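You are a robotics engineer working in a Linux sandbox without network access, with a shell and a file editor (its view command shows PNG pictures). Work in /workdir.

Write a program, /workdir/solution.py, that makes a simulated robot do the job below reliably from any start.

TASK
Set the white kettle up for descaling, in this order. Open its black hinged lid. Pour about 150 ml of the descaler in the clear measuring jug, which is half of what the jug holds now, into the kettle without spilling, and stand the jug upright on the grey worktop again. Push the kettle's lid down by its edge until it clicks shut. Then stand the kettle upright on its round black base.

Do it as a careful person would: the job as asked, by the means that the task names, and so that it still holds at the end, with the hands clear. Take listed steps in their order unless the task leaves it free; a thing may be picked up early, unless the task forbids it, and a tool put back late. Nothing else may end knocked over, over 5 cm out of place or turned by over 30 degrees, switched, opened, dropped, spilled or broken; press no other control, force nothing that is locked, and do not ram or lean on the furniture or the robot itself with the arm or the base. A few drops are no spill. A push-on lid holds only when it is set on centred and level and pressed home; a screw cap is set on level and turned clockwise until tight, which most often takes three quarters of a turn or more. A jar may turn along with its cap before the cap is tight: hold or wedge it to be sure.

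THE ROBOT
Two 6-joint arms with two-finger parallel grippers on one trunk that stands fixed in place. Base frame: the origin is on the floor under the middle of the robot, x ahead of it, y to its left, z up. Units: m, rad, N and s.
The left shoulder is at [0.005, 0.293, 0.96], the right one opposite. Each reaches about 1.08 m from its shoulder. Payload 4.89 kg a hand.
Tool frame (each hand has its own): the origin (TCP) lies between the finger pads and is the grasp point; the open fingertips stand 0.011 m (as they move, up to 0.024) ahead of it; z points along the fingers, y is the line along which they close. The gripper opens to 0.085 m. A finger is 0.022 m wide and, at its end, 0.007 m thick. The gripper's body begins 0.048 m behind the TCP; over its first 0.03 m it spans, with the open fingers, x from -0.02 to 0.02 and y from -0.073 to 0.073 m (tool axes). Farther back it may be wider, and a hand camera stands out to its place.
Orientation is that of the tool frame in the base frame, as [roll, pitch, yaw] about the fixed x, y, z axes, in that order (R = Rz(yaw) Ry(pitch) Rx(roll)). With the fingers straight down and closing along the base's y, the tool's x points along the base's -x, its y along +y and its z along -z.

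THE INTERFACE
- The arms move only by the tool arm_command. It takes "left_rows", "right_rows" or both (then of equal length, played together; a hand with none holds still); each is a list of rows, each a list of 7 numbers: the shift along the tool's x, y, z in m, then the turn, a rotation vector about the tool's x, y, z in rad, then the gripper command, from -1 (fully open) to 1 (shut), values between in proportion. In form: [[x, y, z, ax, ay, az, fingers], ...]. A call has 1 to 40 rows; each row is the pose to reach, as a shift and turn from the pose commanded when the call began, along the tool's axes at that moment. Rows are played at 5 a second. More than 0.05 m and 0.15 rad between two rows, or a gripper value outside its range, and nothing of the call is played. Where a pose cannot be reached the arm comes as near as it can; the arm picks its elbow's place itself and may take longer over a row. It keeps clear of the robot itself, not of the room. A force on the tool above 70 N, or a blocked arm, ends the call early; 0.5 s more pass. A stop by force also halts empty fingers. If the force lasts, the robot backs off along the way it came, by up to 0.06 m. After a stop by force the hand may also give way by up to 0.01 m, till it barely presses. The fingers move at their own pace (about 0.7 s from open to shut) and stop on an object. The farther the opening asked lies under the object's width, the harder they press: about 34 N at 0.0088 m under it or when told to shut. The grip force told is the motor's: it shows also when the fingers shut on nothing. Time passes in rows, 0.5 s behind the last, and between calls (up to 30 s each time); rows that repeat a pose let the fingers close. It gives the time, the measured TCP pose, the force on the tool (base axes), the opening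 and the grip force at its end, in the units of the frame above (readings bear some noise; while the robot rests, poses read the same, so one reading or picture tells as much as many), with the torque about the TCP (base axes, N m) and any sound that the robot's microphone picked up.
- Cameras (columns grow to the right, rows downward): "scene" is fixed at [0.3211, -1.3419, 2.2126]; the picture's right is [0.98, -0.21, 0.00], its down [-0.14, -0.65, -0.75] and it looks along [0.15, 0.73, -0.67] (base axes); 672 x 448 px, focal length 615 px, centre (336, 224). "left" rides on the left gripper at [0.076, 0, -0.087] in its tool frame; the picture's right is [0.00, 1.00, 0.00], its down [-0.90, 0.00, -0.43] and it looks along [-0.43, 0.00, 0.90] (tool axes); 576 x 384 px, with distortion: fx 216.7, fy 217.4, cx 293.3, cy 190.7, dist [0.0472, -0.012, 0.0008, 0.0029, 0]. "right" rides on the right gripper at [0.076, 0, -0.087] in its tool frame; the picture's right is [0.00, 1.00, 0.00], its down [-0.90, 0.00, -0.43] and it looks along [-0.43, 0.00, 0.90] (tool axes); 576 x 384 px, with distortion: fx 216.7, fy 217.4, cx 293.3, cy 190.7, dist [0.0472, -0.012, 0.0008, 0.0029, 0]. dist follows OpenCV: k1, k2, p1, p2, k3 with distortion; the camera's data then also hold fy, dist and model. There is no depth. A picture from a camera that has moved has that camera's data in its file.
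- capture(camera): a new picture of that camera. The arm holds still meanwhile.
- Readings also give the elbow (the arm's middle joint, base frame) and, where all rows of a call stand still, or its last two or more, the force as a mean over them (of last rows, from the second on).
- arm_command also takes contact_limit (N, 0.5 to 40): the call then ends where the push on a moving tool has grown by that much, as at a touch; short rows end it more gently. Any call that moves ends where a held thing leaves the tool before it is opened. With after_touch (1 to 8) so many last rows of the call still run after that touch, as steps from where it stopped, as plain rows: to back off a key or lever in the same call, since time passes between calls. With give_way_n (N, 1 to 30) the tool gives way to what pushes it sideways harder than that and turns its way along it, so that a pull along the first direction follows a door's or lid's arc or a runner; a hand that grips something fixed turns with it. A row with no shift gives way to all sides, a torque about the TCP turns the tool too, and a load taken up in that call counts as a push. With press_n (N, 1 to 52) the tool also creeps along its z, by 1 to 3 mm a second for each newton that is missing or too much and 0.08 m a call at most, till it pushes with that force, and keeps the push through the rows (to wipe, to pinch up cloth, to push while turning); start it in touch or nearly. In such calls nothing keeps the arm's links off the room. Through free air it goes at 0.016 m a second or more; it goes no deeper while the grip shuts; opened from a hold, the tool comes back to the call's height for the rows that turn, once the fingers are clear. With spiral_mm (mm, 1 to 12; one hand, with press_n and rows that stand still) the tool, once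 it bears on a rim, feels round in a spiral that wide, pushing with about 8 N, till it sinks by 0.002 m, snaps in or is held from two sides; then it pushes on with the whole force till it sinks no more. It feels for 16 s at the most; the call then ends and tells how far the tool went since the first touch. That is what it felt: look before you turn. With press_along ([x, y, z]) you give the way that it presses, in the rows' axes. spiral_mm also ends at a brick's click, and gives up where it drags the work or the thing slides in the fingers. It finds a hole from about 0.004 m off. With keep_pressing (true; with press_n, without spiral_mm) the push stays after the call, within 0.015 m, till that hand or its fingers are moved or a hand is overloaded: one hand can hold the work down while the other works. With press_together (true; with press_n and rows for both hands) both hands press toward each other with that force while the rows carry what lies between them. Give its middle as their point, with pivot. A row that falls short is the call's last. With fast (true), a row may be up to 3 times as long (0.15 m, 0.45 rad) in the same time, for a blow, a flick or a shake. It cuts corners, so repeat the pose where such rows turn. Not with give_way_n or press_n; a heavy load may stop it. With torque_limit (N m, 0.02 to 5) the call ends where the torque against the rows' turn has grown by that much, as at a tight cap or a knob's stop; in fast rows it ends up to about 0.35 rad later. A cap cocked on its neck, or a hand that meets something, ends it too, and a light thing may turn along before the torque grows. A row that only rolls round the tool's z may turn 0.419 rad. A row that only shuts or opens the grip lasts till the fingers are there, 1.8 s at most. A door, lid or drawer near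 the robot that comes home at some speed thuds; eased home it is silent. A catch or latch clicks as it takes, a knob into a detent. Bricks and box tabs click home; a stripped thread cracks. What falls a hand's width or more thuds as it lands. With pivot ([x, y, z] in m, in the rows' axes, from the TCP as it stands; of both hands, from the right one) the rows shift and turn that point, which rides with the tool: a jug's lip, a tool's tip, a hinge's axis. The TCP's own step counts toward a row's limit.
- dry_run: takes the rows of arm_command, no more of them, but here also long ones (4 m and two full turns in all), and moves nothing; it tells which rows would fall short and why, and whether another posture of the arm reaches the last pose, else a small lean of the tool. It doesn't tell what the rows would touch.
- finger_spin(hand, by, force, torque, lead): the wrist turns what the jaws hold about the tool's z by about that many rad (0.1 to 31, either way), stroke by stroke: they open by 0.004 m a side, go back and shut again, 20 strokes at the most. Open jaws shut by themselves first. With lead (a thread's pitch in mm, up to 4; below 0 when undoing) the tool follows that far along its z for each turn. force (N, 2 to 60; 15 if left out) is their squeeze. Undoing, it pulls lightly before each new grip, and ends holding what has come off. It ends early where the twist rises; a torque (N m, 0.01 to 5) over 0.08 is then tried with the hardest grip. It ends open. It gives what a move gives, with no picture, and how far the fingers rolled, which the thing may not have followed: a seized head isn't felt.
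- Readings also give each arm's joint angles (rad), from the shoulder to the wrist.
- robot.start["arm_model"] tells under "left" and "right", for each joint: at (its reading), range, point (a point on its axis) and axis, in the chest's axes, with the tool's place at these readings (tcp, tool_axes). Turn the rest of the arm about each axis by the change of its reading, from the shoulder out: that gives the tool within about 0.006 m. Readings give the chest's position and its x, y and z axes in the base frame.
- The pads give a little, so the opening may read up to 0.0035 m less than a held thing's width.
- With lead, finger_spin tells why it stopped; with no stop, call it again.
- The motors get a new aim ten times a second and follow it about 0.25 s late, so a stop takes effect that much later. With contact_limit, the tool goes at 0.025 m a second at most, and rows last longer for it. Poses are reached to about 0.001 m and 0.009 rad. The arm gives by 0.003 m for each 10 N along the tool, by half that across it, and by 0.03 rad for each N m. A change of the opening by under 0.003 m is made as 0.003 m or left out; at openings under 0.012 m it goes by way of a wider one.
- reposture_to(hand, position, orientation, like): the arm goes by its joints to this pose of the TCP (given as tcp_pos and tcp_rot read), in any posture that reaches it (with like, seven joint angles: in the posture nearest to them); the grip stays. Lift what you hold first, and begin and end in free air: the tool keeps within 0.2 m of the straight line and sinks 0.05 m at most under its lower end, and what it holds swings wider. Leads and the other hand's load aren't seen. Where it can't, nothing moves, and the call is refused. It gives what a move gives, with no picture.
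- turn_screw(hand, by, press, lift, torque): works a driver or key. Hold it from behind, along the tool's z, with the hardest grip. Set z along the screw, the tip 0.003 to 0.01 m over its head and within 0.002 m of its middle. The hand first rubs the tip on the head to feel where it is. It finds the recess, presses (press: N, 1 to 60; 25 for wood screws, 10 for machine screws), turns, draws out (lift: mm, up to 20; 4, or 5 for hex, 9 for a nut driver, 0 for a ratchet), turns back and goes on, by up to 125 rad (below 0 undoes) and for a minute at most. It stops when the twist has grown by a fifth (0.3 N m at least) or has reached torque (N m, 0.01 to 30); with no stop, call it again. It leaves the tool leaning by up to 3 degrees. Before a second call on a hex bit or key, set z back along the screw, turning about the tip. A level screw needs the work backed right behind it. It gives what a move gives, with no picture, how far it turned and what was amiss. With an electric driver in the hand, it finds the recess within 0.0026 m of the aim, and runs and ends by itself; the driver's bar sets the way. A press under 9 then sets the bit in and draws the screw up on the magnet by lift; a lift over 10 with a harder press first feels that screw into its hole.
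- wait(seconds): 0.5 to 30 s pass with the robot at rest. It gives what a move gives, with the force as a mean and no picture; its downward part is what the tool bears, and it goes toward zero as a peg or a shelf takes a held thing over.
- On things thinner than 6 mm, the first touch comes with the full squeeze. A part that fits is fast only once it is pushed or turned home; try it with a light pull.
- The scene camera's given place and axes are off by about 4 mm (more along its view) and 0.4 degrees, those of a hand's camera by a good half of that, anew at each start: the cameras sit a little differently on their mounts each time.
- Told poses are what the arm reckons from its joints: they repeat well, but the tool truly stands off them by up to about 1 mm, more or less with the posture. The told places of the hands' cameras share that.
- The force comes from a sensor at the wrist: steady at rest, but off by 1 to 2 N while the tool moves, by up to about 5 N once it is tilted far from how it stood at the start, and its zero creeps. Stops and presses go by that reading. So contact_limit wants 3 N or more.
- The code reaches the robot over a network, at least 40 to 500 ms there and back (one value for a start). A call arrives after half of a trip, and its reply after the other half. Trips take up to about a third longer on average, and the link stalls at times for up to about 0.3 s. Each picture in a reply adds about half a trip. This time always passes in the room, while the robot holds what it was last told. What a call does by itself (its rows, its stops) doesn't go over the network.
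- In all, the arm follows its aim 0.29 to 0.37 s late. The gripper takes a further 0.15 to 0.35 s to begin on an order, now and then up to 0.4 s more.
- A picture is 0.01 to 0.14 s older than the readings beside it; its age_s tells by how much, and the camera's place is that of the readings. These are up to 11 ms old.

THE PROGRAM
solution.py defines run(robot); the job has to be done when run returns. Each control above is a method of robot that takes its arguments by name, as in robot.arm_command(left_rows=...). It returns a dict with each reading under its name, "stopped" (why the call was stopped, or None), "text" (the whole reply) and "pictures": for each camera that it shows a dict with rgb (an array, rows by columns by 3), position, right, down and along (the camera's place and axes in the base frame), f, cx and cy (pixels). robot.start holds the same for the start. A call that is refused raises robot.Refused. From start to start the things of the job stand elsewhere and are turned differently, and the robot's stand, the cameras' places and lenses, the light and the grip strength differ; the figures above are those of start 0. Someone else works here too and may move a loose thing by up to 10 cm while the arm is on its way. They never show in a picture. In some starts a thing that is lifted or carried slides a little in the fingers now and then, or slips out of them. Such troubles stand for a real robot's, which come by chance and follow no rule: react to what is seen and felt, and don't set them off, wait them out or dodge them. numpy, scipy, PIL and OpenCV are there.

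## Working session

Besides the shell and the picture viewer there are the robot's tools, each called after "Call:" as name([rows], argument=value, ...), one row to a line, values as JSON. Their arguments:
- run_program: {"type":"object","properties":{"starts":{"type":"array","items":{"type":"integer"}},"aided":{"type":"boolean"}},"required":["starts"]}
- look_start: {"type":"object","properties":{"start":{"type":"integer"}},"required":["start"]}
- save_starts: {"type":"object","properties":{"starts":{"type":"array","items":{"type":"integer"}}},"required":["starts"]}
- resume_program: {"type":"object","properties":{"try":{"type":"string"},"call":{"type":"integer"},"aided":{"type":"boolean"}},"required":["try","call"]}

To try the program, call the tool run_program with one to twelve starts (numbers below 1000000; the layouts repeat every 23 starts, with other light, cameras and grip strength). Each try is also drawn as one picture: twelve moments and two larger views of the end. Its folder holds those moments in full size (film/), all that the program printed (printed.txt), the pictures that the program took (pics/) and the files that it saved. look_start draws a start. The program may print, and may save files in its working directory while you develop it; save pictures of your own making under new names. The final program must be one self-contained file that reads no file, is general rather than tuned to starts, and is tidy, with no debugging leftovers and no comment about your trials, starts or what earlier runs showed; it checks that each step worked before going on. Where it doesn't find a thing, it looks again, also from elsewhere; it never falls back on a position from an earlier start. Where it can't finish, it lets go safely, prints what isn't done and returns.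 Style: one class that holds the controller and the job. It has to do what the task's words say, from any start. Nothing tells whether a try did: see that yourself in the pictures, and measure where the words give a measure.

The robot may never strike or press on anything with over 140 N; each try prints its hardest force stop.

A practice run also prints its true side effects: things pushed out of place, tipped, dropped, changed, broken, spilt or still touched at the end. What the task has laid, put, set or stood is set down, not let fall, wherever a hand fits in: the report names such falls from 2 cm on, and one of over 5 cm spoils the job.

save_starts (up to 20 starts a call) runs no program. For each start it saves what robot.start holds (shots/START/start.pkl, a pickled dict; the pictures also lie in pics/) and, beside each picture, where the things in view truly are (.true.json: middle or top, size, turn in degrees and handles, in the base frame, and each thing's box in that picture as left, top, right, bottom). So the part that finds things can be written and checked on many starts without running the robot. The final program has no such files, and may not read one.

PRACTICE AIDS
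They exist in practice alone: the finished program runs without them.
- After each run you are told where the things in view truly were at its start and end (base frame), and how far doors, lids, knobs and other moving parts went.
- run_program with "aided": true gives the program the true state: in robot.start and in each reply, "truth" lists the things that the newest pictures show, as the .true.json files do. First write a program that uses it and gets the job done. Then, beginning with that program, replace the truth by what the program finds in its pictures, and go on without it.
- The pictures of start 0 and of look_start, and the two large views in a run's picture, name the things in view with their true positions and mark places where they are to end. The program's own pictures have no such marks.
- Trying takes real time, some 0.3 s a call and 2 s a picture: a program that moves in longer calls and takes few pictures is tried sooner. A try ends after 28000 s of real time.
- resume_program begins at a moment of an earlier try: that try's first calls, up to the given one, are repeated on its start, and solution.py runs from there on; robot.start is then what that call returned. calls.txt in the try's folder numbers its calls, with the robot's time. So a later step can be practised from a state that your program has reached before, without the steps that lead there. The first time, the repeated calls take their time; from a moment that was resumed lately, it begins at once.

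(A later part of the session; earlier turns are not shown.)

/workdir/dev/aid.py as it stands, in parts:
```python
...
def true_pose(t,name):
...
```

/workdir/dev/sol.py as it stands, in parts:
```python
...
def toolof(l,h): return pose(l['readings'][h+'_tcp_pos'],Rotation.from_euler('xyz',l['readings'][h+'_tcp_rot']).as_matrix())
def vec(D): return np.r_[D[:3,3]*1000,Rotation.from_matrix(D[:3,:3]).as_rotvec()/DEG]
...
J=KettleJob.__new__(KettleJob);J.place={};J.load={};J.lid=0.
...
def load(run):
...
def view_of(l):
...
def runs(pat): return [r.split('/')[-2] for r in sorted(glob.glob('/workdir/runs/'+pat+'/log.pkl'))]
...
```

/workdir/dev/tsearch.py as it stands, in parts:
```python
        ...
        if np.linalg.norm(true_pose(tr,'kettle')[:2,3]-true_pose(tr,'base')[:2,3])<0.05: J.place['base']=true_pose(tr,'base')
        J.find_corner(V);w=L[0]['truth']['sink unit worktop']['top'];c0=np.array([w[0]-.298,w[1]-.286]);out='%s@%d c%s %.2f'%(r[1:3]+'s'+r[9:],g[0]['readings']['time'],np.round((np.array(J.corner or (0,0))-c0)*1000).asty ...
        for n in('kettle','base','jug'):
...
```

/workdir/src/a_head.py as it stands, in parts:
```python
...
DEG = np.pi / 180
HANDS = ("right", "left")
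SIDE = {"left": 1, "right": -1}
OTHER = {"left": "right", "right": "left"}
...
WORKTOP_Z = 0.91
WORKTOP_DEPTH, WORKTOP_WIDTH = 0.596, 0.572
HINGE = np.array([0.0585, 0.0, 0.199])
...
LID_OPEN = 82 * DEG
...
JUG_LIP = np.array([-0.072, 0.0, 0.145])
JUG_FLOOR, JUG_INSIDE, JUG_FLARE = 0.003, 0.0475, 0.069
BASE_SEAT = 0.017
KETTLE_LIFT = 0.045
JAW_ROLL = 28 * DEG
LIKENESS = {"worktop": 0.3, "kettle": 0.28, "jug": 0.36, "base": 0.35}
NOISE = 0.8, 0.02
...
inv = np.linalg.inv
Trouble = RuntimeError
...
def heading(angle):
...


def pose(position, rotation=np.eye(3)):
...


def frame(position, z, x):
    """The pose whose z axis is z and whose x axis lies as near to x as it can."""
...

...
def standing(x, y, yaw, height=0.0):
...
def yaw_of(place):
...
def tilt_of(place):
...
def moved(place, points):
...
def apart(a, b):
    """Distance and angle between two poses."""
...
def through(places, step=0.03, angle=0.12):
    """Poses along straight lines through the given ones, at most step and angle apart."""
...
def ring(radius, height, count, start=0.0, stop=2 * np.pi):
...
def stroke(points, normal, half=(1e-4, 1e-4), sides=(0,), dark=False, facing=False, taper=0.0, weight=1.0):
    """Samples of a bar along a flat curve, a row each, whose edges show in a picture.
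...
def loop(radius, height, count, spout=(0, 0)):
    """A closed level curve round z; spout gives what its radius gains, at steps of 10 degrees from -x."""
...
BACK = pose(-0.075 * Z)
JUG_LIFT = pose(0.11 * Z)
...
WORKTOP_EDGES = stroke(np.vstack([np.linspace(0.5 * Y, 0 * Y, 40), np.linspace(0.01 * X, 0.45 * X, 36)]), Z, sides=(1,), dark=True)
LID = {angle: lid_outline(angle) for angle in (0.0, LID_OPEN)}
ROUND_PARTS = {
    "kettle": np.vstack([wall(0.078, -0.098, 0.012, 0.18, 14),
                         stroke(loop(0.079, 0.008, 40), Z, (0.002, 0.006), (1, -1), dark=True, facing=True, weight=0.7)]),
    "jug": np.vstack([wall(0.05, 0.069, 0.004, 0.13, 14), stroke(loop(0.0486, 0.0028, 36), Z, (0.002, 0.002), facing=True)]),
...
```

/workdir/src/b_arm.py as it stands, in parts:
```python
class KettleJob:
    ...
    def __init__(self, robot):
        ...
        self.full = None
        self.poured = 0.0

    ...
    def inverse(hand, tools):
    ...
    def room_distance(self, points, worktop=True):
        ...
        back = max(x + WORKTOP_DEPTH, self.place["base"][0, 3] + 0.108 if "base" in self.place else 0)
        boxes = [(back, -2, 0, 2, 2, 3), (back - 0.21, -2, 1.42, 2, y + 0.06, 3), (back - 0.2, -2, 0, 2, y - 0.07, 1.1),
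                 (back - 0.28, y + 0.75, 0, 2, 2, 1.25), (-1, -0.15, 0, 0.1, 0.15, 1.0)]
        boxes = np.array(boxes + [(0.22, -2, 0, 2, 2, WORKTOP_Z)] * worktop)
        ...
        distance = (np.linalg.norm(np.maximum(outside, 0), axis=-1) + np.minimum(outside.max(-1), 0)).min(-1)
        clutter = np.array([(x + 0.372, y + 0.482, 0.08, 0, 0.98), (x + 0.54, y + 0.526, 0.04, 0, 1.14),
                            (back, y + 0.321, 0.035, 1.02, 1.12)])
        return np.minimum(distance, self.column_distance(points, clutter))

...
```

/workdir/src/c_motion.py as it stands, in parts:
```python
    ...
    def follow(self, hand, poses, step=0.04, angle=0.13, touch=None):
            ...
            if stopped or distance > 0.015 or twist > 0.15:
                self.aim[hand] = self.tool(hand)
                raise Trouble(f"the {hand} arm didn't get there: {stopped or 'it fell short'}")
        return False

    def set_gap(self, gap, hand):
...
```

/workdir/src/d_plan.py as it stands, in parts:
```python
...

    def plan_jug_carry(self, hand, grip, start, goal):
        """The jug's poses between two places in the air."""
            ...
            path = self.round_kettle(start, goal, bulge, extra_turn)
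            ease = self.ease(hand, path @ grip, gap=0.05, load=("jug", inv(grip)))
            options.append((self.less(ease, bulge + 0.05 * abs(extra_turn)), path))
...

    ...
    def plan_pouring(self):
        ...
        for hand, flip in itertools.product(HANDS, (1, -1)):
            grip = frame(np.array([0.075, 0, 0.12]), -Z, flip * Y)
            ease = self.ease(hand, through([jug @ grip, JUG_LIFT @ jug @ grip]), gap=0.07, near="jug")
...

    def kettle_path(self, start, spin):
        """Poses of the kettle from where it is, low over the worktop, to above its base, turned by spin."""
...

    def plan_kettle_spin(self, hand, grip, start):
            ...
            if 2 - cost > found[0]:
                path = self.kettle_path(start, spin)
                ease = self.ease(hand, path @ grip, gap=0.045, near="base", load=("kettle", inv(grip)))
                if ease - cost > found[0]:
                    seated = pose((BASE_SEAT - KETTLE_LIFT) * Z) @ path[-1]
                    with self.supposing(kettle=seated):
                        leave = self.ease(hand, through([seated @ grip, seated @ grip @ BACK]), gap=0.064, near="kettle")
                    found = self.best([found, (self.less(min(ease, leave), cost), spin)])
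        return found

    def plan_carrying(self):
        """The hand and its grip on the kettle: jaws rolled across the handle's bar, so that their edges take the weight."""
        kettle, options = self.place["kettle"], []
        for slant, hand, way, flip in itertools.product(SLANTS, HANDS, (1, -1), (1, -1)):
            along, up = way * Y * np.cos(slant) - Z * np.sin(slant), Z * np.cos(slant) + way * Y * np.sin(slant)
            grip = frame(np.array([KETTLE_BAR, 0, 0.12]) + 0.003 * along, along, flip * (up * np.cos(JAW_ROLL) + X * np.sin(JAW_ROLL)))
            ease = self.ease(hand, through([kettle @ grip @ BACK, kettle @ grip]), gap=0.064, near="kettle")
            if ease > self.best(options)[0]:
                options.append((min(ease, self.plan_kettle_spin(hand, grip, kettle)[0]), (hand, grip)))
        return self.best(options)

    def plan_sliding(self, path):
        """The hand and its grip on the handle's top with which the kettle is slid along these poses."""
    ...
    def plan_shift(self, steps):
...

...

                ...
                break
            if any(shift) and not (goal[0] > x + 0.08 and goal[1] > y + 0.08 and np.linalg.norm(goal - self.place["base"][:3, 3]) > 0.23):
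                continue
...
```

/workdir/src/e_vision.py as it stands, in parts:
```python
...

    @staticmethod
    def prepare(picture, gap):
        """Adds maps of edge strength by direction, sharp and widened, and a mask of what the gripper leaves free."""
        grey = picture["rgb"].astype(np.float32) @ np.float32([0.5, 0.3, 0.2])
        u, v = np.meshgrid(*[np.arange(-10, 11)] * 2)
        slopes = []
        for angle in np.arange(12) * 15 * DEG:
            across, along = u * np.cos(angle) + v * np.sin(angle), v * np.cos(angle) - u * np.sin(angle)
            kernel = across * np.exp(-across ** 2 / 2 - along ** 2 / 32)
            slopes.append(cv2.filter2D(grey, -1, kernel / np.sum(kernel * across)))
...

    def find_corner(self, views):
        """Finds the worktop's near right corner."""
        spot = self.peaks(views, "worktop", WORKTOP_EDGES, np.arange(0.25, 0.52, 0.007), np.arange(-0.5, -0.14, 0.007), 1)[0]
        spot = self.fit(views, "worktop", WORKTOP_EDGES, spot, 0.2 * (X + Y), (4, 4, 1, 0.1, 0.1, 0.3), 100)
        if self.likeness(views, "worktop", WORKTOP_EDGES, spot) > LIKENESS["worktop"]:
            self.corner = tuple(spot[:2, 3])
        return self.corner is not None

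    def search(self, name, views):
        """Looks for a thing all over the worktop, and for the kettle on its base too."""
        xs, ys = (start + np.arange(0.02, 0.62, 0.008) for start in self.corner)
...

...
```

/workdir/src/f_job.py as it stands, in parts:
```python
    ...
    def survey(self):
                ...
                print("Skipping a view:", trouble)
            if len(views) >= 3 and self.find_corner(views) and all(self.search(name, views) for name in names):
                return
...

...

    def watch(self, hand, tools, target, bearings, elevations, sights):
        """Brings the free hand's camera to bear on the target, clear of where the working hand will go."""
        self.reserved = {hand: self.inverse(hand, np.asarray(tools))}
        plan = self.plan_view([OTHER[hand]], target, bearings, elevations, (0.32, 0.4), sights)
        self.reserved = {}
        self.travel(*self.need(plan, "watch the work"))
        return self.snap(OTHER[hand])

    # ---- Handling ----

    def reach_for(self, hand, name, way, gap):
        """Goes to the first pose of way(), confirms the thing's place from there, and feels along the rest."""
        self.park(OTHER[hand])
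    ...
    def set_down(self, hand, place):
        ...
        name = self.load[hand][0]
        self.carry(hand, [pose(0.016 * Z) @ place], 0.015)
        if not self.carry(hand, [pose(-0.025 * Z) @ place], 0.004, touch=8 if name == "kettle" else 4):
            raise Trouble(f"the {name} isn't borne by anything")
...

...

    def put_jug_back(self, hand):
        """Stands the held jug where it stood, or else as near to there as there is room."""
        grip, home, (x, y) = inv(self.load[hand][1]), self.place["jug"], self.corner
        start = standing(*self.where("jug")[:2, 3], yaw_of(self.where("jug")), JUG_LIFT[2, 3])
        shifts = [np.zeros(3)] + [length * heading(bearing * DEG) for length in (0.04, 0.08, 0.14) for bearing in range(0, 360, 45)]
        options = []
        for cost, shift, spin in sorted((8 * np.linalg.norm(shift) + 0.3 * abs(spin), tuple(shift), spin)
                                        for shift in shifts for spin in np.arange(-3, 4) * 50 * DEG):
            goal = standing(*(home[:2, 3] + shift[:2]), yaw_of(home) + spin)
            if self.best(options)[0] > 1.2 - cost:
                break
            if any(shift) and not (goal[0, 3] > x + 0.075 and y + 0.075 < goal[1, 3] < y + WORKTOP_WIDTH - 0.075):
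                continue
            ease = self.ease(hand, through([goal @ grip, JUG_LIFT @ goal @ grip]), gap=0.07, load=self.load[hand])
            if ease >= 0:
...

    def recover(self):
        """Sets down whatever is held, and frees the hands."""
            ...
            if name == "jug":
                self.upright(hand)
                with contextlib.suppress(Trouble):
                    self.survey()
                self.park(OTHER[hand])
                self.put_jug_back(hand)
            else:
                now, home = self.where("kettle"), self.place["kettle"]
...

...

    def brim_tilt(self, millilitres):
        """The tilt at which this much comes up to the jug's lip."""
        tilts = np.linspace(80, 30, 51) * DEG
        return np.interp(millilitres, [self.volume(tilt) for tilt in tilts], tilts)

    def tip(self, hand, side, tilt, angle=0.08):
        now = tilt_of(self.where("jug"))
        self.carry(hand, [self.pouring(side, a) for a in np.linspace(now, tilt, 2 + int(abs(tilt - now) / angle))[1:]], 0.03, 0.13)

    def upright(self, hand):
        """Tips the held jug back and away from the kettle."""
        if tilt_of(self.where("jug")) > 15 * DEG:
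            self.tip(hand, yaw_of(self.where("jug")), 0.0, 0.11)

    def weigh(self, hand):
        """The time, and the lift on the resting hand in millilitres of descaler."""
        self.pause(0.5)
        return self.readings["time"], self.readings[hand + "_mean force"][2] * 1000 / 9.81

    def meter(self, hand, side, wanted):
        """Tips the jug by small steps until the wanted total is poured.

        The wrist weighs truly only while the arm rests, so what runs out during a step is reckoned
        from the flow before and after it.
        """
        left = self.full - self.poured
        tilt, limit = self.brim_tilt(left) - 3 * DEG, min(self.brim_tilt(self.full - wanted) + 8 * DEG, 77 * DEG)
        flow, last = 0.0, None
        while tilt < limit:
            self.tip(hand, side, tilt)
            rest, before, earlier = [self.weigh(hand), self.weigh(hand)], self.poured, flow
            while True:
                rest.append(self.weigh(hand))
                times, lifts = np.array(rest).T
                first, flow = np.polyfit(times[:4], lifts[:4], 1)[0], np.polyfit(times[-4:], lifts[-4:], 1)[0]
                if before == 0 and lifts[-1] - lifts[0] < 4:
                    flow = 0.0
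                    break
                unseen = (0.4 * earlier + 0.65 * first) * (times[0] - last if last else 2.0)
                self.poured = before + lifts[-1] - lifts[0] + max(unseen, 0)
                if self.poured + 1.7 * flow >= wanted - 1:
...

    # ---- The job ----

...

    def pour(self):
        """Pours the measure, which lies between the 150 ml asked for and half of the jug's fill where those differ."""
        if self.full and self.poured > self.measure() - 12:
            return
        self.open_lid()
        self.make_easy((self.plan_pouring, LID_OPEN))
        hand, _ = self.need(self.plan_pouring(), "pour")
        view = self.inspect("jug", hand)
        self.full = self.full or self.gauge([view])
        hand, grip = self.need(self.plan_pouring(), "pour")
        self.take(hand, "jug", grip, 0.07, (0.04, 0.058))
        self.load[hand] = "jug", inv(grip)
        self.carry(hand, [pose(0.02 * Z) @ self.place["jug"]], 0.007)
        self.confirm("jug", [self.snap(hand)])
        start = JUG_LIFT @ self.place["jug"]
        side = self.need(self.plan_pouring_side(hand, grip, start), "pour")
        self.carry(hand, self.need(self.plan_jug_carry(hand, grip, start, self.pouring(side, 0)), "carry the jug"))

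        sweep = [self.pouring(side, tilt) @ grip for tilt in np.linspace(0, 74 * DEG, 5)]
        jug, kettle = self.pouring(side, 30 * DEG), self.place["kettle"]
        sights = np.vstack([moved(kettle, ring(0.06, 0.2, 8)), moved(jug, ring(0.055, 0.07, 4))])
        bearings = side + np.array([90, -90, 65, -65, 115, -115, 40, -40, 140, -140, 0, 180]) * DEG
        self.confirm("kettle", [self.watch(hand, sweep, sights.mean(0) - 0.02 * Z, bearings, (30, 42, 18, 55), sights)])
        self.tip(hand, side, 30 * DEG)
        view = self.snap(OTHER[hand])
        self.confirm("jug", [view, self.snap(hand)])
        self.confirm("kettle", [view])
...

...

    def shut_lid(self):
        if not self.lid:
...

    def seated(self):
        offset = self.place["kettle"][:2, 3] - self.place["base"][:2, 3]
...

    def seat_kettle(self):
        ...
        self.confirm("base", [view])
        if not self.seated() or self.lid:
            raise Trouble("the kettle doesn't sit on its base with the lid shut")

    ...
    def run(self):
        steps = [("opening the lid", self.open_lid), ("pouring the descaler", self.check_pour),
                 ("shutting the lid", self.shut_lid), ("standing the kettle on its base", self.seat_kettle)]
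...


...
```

```bash
cd /workdir; python3 - <<'E'
p='src/e_vision.py';s=open(p).read()
a=s.index("    def find_corner");b=s.index("    def search")
s=s[:a]+'''    def find_corner(self, views):
        """Finds the worktop's near right corner."""
        edges = np.vstack(WORKTOP_EDGES)
        spot = self.peaks(views, "worktop", edges, np.arange(0.25, 0.52, 0.007), np.arange(-0.5, -0.14, 0.007), 1)[0]
        spot = self.fit(views, "worktop", edges, spot, 0.2 * (X + Y), (4, 4, 1, 0.1, 0.1, 0.3), 100)
        if all(self.likeness(views, "worktop", edge, spot) > LIKENESS["worktop"] for edge in WORKTOP_EDGES):
            self.corner = tuple(spot[:2, 3])
        return self.corner

'''+s[b:]
s+='''
    def confirm(self, name, views, strict=True):
        """Refits a thing, standing or held, near where it should be; with strict it is trouble if it isn't there."""
        hand = next((hand for hand, (held, _) in self.load.items() if held == name), None)
        pivot, spread, tries = 0.1 * Z, (5, 5, 1, 0.1, 0.1, 4), 400
        if hand:
            pivot, tries = inv(self.load[hand][1])[:3, 3], 1500
            spread = {"jug": (1.5, 3, 10, 2, 1.2, 2), "kettle": (4, 4, 8, 3, 3, 3)}[name]
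        outline = self.outline(name, self.lid)
        place = self.fit(views, name, outline, self.where(name), pivot, spread, tries)
        lid = self.lid
        if name == "kettle" and self.match(views, name, LID[LID_OPEN], place[None], "sharp")[1][0] > 10:
            lid = LID_OPEN * (self.likeness(views, name, LID[LID_OPEN], place, 1) > LIKENESS["lid"])
        if lid != self.lid:
            outline = self.outline(name, lid)
            place = self.fit(views, name, outline, place, pivot, spread, tries)
        self.debug = place, lid, self.likeness(views, name, outline, place)
        if self.likeness(views, name, outline, place) > LIKENESS[name]:
            self.lid = lid
            if hand:
                self.load[hand] = name, inv(self.aim[hand]) @ place
            else:
                self.place[name] = self.settled(place)
        elif strict:
            raise Trouble(f"the {name} isn't where it was")

    def level_evidence(self, view, jug):
        """How well the edge of the liquid's surface shows in a view of the jug, for each of the AMOUNTS."""
        up, levels = jug[2, :3], np.linspace(-0.05, 0.1, 76)
        outward = loop(1, 0, 60)
        scores = []
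        for level in np.interp(AMOUNTS, [self.volume(tilt_of(jug), level) + 1e-3 * level for level in levels], levels):
            heights = (level * up[2] - JUG_INSIDE * outward @ up) / (up[2] + JUG_FLARE * outward @ up)
            edge = outward * (JUG_INSIDE + JUG_FLARE * heights[:, None]) + np.outer(heights, Z)
            outline = stroke(edge, up, dark=True, weight=heights[1:] > JUG_FLOOR + 0.004)
            scores.append(self.evidence([view], "jug", outline, jug[None], "sharp")[0])
        return np.array(scores)
'''
open(p,'w').write(s)
p='src/a_head.py';s=open(p).read()
import re
s=re.sub(r'WORKTOP_EDGES = .*\n','''WORKTOP_EDGES = [stroke(np.linspace(start, end, 38), Z, sides=(1,), dark=True)
                 for start, end in [(0.5 * Y, 0 * Y), (0 * X, 0.45 * X)]]
''',s)
s=s.replace('"worktop": 0.3,','"worktop": 0.3, "lid": 0.25,').replace("BASE_SEAT =","AMOUNTS = np.arange(40.0, 450.0, 2.0)\nBASE_SEAT =").replace("0.596, 0.572","0.609, 0.576")
open(p,'w').write(s)
p='src/f_job.py';s=open(p).read()
a=s.index("    @staticmethod\n    def volume");b=s.index("    def brim_tilt")
s=s[:a]+'''    @staticmethod
    def volume(tilt, level):
        """Millilitres in the jug at a tilt, where the liquid's surface crosses the jug's axis at this level."""
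        heights = np.linspace(JUG_FLOOR, JUG_LIP[2], 284)
        radii = JUG_INSIDE + JUG_FLARE * heights
        cut = np.clip((level - heights) / (radii * np.tan(max(tilt, 0.01))), -1, 1)
        return 1e6 * np.trapezoid(radii ** 2 * (np.arccos(-cut) + cut * np.sqrt(1 - cut ** 2)), heights)

'''+s[b:]
s=s.replace("self.find_corner(views) and","(self.corner or self.find_corner(views)) and")
open(p,'w').write(s)
# room offsets are measured from the visible corner
p='src/b_arm.py';s=open(p).read()
s=s.replace("y + 0.06, 3)","y + 0.064, 3)").replace("y - 0.07, 1.1)","y - 0.066, 1.1)").replace("y + 0.75,","y + 0.754,").replace("(x + 0.372, y + 0.482,","(x + 0.385, y + 0.486,").replace("(x + 0.54, y + 0.526,","(x + 0.553, y + 0.53,").replace("y + 0.321","y + 0.325")
open(p,'w').write(s)
p='src/d_plan.py';s=open(p).read()
s=s.replace("goal[0] > x + 0.08 and goal[1] > y + 0.08","goal[0] > x + 0.093 and goal[1] > y + 0.085")
open(p,'w').write(s)
p='src/f_job.py';s=open(p).read()
s=s.replace("goal[0, 3] > x + 0.075 and y + 0.075 <","goal[0, 3] > x + 0.085 and y + 0.08 <")
open(p,'w').write(s)
E
sed -i 's/w\[0\]-0\?\.298/w[0]-0.311/; s/w\[1\]-0\?\.286/w[1]-0.29/' dev/aid.py dev/x1.py dev/tsearch.py dev/cover*.py dev/diag.py; sed -i "s/J.likeness(V,'worktop',WORKTOP_EDGES,standing(\*(J.corner or c0),0))/min(J.likeness(V,'worktop',e,standing(*(J.corner or c0),0)) for e in WORKTOP_EDGES)/" dev/tsearch.py
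python3 -c "import numpy,scipy,cv2;print(numpy.__version__,scipy.__version__,cv2.__version__)"
cat > dev/tgauge.py <<'E'
import sys,time;sys.path.insert(0,'/workdir/dev')
from sol import *
for r in [r for p in sys.argv[1:] for r in runs(p)]:
    L=load(r);out={}
    for l in L:
        h=l['cam']
        if h not in l['load'] or l['tag'][0] not in 'gh': continue
        v=view_of(l);J.place={};J.load={h:l['load'][h]};J.aim={h:toolof(l,h)};J.lid=0.;N=J.where('jug')
        J.confirm('jug',[v],False);F,_,q=J.debug;s=J.level_evidence(v,F);k=s.argmax();far=s[np.abs(AMOUNTS-AMOUNTS[k])>25].max()
        d=vec(inv(N)@F);e=vec(inv(true_pose(l['truth'],'jug'))@F)
        if l['tag'][0]=='g': out.setdefault(l['tag'][:2],[]).append('%2s:%3.0f (%4.1f/%3.1f) p%.1f z%.0f q%.2f'%(l['tag'][3:],AMOUNTS[k],s[k],far,d[4],d[2],q))
        else: out[l['tag']]=['tilt %.1f p%.1f'%(tilt_of(F)/DEG,d[4])]
    print(r);[print('  ',k,' | '.join(sorted(x)),end='\n' if k[0]=='g' else '') for k,x in out.items()]
E
export OMP_NUM_THREADS=1; python3 dev/tgauge.py '019*[012]' > /tmp/a.txt 2>&1 & python3 dev/tgauge.py '019*[369]' > /tmp/b.txt 2>&1; wait; cat /tmp/a.txt /tmp/b.txt
```

```text
2.3.5 1.16.1 4.12.0
019_start0
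   g0  0:318 ( 8.1/5.1) p-1.2 z-5 q0.55 | 20:308 ( 7.9/-0.1) p-1.1 z-3 q0.48 | 40:296 (16.8/3.4) p-0.3 z-2 q0.53
   hold1_64.0_10 tilt 64.6 p-0.9   g1  0:216 ( 7.7/2.6) p-1.2 z-5 q0.54 | 20:230 ( 6.4/-0.2) p-1.3 z-7 q0.45 | 40:196 (12.3/2.9) p-1.0 z-2 q0.59
   hold2_64.0_10 tilt 66.5 p-2.8   g2  0:184 ( 5.7/2.6) p-2.5 z-10 q0.53 | 20:204 ( 6.7/0.8) p-2.5 z-13 q0.46 | 40:168 (10.2/2.5) p-2.5 z-7 q0.59
   hold3_67.0_10 tilt 69.8 p-2.7   g3  0:140 ( 4.9/2.7) p-2.8 z-10 q0.56 | 20:158 ( 6.3/0.2) p-2.7 z-13 q0.47 | 40:126 (11.0/2.6) p-2.7 z-8 q0.60
019_start1
   g0  0:294 (12.1/4.7) p-1.2 z-3 q0.57 | 20:312 (11.5/4.9) p-1.4 z-4 q0.63 | 40:308 ( 5.4/2.0) p-1.5 z-3 q0.61
   hold1_65.0_10 tilt 66.3 p-1.4   g1  0:174 (10.4/4.6) p-1.3 z-5 q0.56 | 20:182 ( 5.0/0.1) p-1.4 z-4 q0.62 | 40:168 ( 4.0/0.1) p-1.5 z-3 q0.60
   hold2_68.0_10 tilt 69.5 p-1.7   g2  0:130 ( 8.4/4.9) p-1.7 z-4 q0.59 | 20:154 ( 3.2/2.5) p-1.4 z-4 q0.62 | 40:130 ( 5.1/-0.1) p-1.6 z-3 q0.60
   hold3_68.0_10 tilt 69.6 p-1.8   g3  0:124 ( 8.6/5.5) p-1.2 z-5 q0.54 | 20:130 ( 3.0/2.3) p-1.5 z-4 q0.61 | 40:124 ( 4.7/-0.7) p-1.7 z-3 q0.59
019_start2
   g0  0:292 (11.7/10.9) p-1.1 z-29 q0.54 | 20:318 ( 4.7/3.4) p-1.4 z-29 q0.56 | 40:324 ( 2.4/0.8) p-0.9 z-28 q0.53
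019_start3
   g0  0:300 ( 3.8/3.3) p-1.0 z-4 q0.59 | 20:324 ( 3.5/3.0) p-0.8 z-7 q0.63 | 40:306 ( 9.8/-0.3) p-1.2 z-2 q0.71
   hold1_65.0_10 tilt 66.5 p-1.7   g1  0: 40 ( 2.2/2.0) p-1.0 z-3 q0.57 | 20:200 ( 3.5/1.6) p-0.9 z-7 q0.62 | 40:196 ( 6.7/0.7) p-0.8 z-7 q0.65
   hold2_68.0_10 tilt 69.0 p-1.1   g2  0: 58 ( 2.8/1.9) p-1.2 z-4 q0.58 | 20:160 ( 4.3/1.2) p-0.9 z-8 q0.61 | 40:144 ( 7.5/0.1) p-0.9 z-6 q0.64
   hold3_68.0_10 tilt 69.0 p-0.9   g3  0: 58 ( 2.8/2.2) p-1.3 z-3 q0.57 | 20:158 ( 4.7/1.2) p-1.2 z-7 q0.62 | 40:140 ( 7.7/-0.3) p-0.6 z-6 q0.63
019_start6
   g0  0: 40 ( 1.3/-0.1) p0.2 z-0 q0.62 | 20:304 ( 5.3/-0.3) p0.2 z0 q0.69 | 40:306 (12.1/0.5) p0.1 z0 q0.64
   hold1_65.0_10 tilt 65.3 p-0.5   g1  0: 40 ( 1.4/-0.2) p0.1 z-0 q0.64 | 20:196 ( 5.0/-0.9) p-0.0 z-0 q0.68 | 40:196 (14.0/0.5) p0.1 z0 q0.65
   hold2_68.0_10 tilt 68.6 p-0.6   g2  0:144 ( 0.5/0.3) p-0.1 z-0 q0.64 | 20:152 ( 7.8/-0.8) p-0.2 z-0 q0.68 | 40:148 (13.3/0.6) p-0.0 z0 q0.64
   hold3_68.0_10 tilt 68.3 p-0.6   g3  0: 40 ( 0.6/0.2) p-0.0 z-1 q0.63 | 20:152 ( 7.5/-0.9) p-0.4 z-1 q0.69 | 40:148 (13.5/0.6) p-0.2 z-0 q0.65
019_start9
   g0  0:306 ( 9.0/6.7) p-1.0 z-2 q0.65 | 20:302 (17.4/8.9) p-1.1 z-2 q0.62 | 40:306 (15.8/1.9) p-0.8 z-2 q0.66
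   hold1_65.0_10 tilt 64.7 p0.4   g1  0:176 (11.2/6.7) p-1.1 z-2 q0.67 | 20:208 (15.1/7.9) p-0.3 z-7 q0.56 | 40:178 (13.1/0.8) p-0.8 z-1 q0.66
   hold2_68.0_10 tilt 68.3 p-0.4   g2  0:138 (11.8/7.7) p-1.2 z-2 q0.66 | 20:168 (16.3/6.7) p-0.2 z-7 q0.56 | 40:136 (13.7/0.7) p-0.8 z-1 q0.66
   hold3_68.0_10 tilt 68.5 p-0.4   g3  0:150 ( 7.8/6.7) p-0.7 z-6 q0.56 | 20:140 (14.8/5.9) p-1.1 z-3 q0.61 | 40:134 (13.3/0.6) p-0.9 z-1 q0.66
```

```bash
cd /workdir; python3 - <<'E'
import sys;sys.path.insert(0,'/workdir/dev')
from sol import *
for x in (0.0575,0.059,0.06,0.061,0.062,0.064):
    print(x,[round(J.volume(t*DEG,0.145-x*np.tan(t*DEG))) for t in (55,58,64.6,66.4,67.7,69.6,72)])
E
python3 - <<'E'
p='/workdir/src/f_job.py';s=open(p).read()
a=s.index("    def brim_tilt");b=s.index("    # ---- The job ----")
s=s[:a]+'''    def brim_tilt(self, millilitres):
        """The tilt at which the jug keeps this much, and the rest runs out."""
        tilts = np.linspace(78, 30, 49) * DEG
        return np.interp(millilitres, [self.volume(tilt, JUG_LIP[2] - JUG_WEIR * np.tan(tilt)) for tilt in tilts], tilts)

    def tip(self, hand, side, tilt):
        now = tilt_of(self.where("jug"))
        tilts = np.linspace(now, tilt, 2 + int(abs(tilt - now) / 0.08))[1:]
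        self.carry(hand, [self.pouring(side, angle) for angle in tilts], 0.03, 0.13)

    def upright(self, hand):
        """Tips the held jug back and away from the kettle."""
        if tilt_of(self.where("jug")) > 15 * DEG:
            self.tip(hand, yaw_of(self.where("jug")), 0.0)

    def check_hold(self, hand):
        """Sees how the jug sits in the hand; it is trouble if it has slid far. Gives the view."""
        view = self.snap(hand)
        self.confirm("jug", [view])
        if inv(self.load[hand][1])[2, 3] > JUG_GRIP[2] + 0.012:
            raise Trouble("the jug is sliding out of the fingers")
        return view

    def gauge(self, hand, side, expected, doubt):
        """Millilitres in the held jug, read off the edge of its surface at tilts too small to pour."""
        scores = -((AMOUNTS - expected) / doubt) ** 2
        for count, tilt in enumerate((42, 34, 38, 26), 1):
            self.tip(hand, side, tilt * DEG)
            self.pause(0.5)
            scores += self.level_evidence(self.check_hold(hand), self.where("jug"))
            amount = AMOUNTS[scores.argmax()]
            if count > 1 and scores.max() > scores[np.abs(AMOUNTS - amount) > 12].max() + 4:
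                break
        return amount

    def excess(self):
        """What is still to be poured. The measure lies between the 150 ml and the half fill asked for, where they differ."""
        return self.left - self.full + np.sqrt(MEASURE * self.full / 2)

    def meter(self, hand, side):
        """Pours a little less than the measure, reads what is left, and tops up."""
        self.left = self.gauge(hand, side, self.left, 60)
        self.full = self.full or self.left
        error = 0.0
        for spare in (14, 0, 0, 0):
            if self.excess() < 6:
                return
            self.confirm("kettle", [self.snap(OTHER[hand])], strict=self.watching(OTHER[hand]))
            if not self.lid:
                raise Trouble("the lid fell shut")
            expected = self.left - self.excess() + spare
            self.tip(hand, side, self.brim_tilt(expected - error))
            self.pause(7)
            self.left = self.gauge(hand, side, expected, 25)
            error += self.left - expected
        if self.excess() > 15:
            raise Trouble("too little runs out of the jug")

'''+s[b:]
a=s.index("    def pour(self)");b=s.index("    def shut_lid")
s=s[:a]+'''    def pour(self):
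        if not self.full or self.excess() > 10:
            self.open_lid()
            self.make_easy((self.plan_pouring, LID_OPEN))
            self.inspect("jug", self.need(self.plan_pouring(), "pour")[0])
            hand, grip = self.need(self.plan_pouring(), "pour")
            self.take(hand, "jug", grip, 0.07, (0.04, 0.058))
            self.load[hand] = "jug", inv(grip)
            self.check_hold(hand)
            kettle, start = self.place["kettle"], JUG_LIFT @ self.place["jug"]
            side = self.need(self.plan_pouring_side(hand, grip, start), "pour")
            path = self.need(self.plan_jug_carry(hand, grip, start, self.pouring(side, 0)), "carry the jug")

            sweep = np.array([self.place["jug"], *path[::2], *[self.pouring(side, tilt * DEG) for tilt in (20, 40, 60, 74)]])
            bearings = side + np.array([90, -90, 120, -120, 60, -60, 150, -150, 180]) * DEG
            self.watch(hand, sweep @ grip, kettle[:3, 3] + 0.17 * Z, bearings, (35, 48, 22, 60), moved(kettle, ring(0.06, 0.2, 8)))
            for leg in [pose(0.025 * Z) @ self.place["jug"]], path[:9], path[9:]:
                self.confirm("kettle", [self.snap(OTHER[hand])], strict=self.watching(OTHER[hand]))
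                self.carry(hand, leg)
                self.check_hold(hand)
            self.meter(hand, side)
            self.put_jug_back(hand)
        self.inspect("jug", min(HANDS, key=lambda hand: apart(self.aim[hand], self.place["jug"])[0]))
        print(f"Poured {self.full - self.left:.0f} ml of {self.full:.0f} ml.")

'''+s[b:]
s=s.replace("self.check_pour","self.pour")
a=s.index("    def watch");b=s.index("    # ---- Handling")
s=s[:a]+'''    def watch(self, hand, tools, target, bearings, elevations, sights):
        """Brings the free hand's camera to bear on the target, if there is room clear of where the working hand will go."""
        self.reserved = {hand: self.inverse(hand, np.asarray(tools))}
        _, choice = self.plan_view([OTHER[hand]], target, bearings, elevations, (0.32, 0.4, 0.48), sights)
        self.reserved = {}
        if choice:
            self.travel(*choice)

    def watching(self, hand):
        return apart(self.aim[hand], self.rest_pose(hand))[0] > 0.001

'''+s[b:]
a=s.index("    def put_jug_back");b=s.index("    def recover")
s=s[:a]+'''    def put_jug_back(self, hand):
        """Stands the held jug where it stood, or else as near to there as there is room."""
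        self.upright(hand)
        plan = self.plan_return(hand)
        if plan[0] < 0.5:
            self.park(OTHER[hand])
            plan = self.plan_return(hand)
        path, goal = self.need(plan, "put the jug back")
        for leg in path[:9], path[9:]:
            self.carry(hand, leg)
            self.confirm("jug", [self.snap(hand)], strict=False)
        self.set_down(hand, goal)

'''+s[b:]
s=s.replace('''                self.upright(hand)
                with contextlib.suppress(Trouble):
                    self.survey()
                self.park(OTHER[hand])
                self.put_jug_back(hand)
''','''                self.put_jug_back(hand)
''')
s=s.replace('''        self.carry(hand, [pose(0.016 * Z) @ place], 0.015)
''','''        self.carry(hand, [pose(0.025 * Z) @ place], 0.015)
''')
a=s.index("        path = self.kettle_path(start, spin)\n        self.carry(hand, path[:1], 0.008)");b=s.index("        if not self.seated() or self.lid")
s=s[:a]+'''        path = self.kettle_path(start, spin)
        sights = moved(base, np.vstack([ring(0.088, 0.02, 8), ring(0.06, 0.12, 3), ring(0.06, 0.24, 3)]))
        bearings = -SIDE[hand] * np.array([110, 90, 130, 150, 170, 190, 70]) * DEG
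        self.watch(hand, [*(path[::2] @ grip), path[-1] @ grip @ BACK], base[:3, 3] + [-0.05, 0, 0.11], bearings, (32, 45, 58), sights)
        near = max(1, np.argmax(np.linalg.norm(path[:, :2, 3] - base[:2, 3], axis=1) < 0.19))
        self.carry(hand, path[:1], 0.008)
        self.follow_kettle(hand)
        self.carry(hand, path[:near], 0.02, 0.08)
        self.follow_kettle(hand)
        if self.carry(hand, self.kettle_path(start, spin)[near - 1:], 0.01, 0.05, touch=12):
            raise Trouble("the kettle met something on its way")
        for _ in range(3):
            self.follow_kettle(hand)
            above = self.kettle_path(start, spin)[-1]
            distance, twist = apart(self.where("kettle"), above)
            self.carry(hand, [above], 0.008, 0.04)
            if distance < 0.006 and twist < 3 * DEG:
                break
        self.set_down(hand, pose((BASE_SEAT - KETTLE_LIFT) * Z) @ above)
        self.follow_kettle(hand)
'''+s[b:]
s=s.replace('''    def seated(self):''','''    def follow_kettle(self, hand):
        """Confirms the kettle in both hands' pictures, and the base where the free hand sees it."""
        views = [self.snap(side) for side in (OTHER[hand], hand)]
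        self.confirm("kettle", views)
        base = self.place["base"]
        if self.match(views, "base", ROUND_PARTS["base"], base[None], "sharp")[1][0] > 15:
            self.confirm("base", views)

    def seated(self):''')
open(p,'w').write(s)

p='/workdir/src/d_plan.py';s=open(p).read()
s=s.replace("def plan_jug_carry(self, hand, grip, start, goal):","def plan_jug_carry(self, hand, grip, start, goal, alone=True):").replace('ease = self.ease(hand, path @ grip, gap=0.05, load=("jug", inv(grip)))','ease = self.ease(hand, path @ grip, alone, gap=0.05, load=("jug", inv(grip)))')
s=s.replace("grip = frame(np.array([0.075, 0, 0.12]), -Z, flip * Y)","grip = frame(JUG_GRIP, -Z - 0.06 * X, flip * Y)")
s=s.replace('''    def kettle_path(''','''    def plan_return(self, hand):
        """The held jug's poses on the way to a free place at or near the one it came from, and that place."""
        grip, now, home, (x, y) = inv(self.load[hand][1]), self.where("jug"), self.place["jug"], self.corner
        if apart(now, home)[0] < 0.04:
            return 2.0, (np.array([pose(0.025 * Z) @ home] * 17), home)
        start = standing(*now[:2, 3], yaw_of(now), JUG_LIFT[2, 3])
        shifts = [np.zeros(3)] + [length * heading(bearing * DEG) for length in (0.04, 0.08, 0.14) for bearing in range(0, 360, 45)]
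        options = []
        for cost, shift, spin in sorted((8 * np.linalg.norm(shift) + 0.3 * abs(spin), tuple(shift), spin)
                                        for shift in shifts for spin in np.arange(-3, 4) * 50 * DEG):
            goal = standing(*(home[:2, 3] + shift[:2]), yaw_of(home) + spin)
            if self.best(options)[0] > 1.2 - cost:
                break
            if any(shift) and not (goal[0, 3] > x + 0.085 and y + 0.08 < goal[1, 3] < y + WORKTOP_WIDTH - 0.075):
                continue
            ease = self.ease(hand, through([goal @ grip, JUG_LIFT @ goal @ grip]), False, gap=0.07, load=self.load[hand])
            if ease >= 0:
                carry, path = self.plan_jug_carry(hand, grip, start, JUG_LIFT @ goal, alone=False)
                options.append((self.less(min(ease, carry), cost), (path, goal)))
        return self.best(options)

    def kettle_path(''')
open(p,'w').write(s)
p='/workdir/src/a_head.py';s=open(p).read()
s=s.replace("JUG_FLOOR, JUG_INSIDE, JUG_FLARE = 0.003, 0.0475, 0.069","JUG_GRIP = np.array([0.075, 0.0, 0.105])\nJUG_FLOOR, JUG_INSIDE, JUG_FLARE, JUG_WEIR = 0.003, 0.0475, 0.069, 0.061\nMEASURE = 150.0")
open(p,'w').write(s)
p='/workdir/src/b_arm.py';s=open(p).read()
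s=s.replace("self.poured = 0.0","self.left = 2 * MEASURE")
open(p,'w').write(s)
p='/workdir/src/c_motion.py';s=open(p).read()
s=s.replace('''                self.aim[hand] = self.tool(hand)
                raise''','''                self.aim[hand] = self.tool(hand)
                if stopped and "left the tool" in stopped:
                    self.load.pop(hand, None)
                raise''')
open(p,'w').write(s)
E
```

```text
0.0575 [498, 429, 288, 252, 228, 194, 153]
0.059 [480, 411, 270, 236, 211, 178, 138]
0.06 [468, 399, 259, 225, 201, 167, 129]
0.061 [457, 388, 248, 214, 190, 158, 120]
0.062 [445, 376, 237, 204, 180, 148, 111]
0.064 [422, 354, 217, 184, 161, 130, 95]
```

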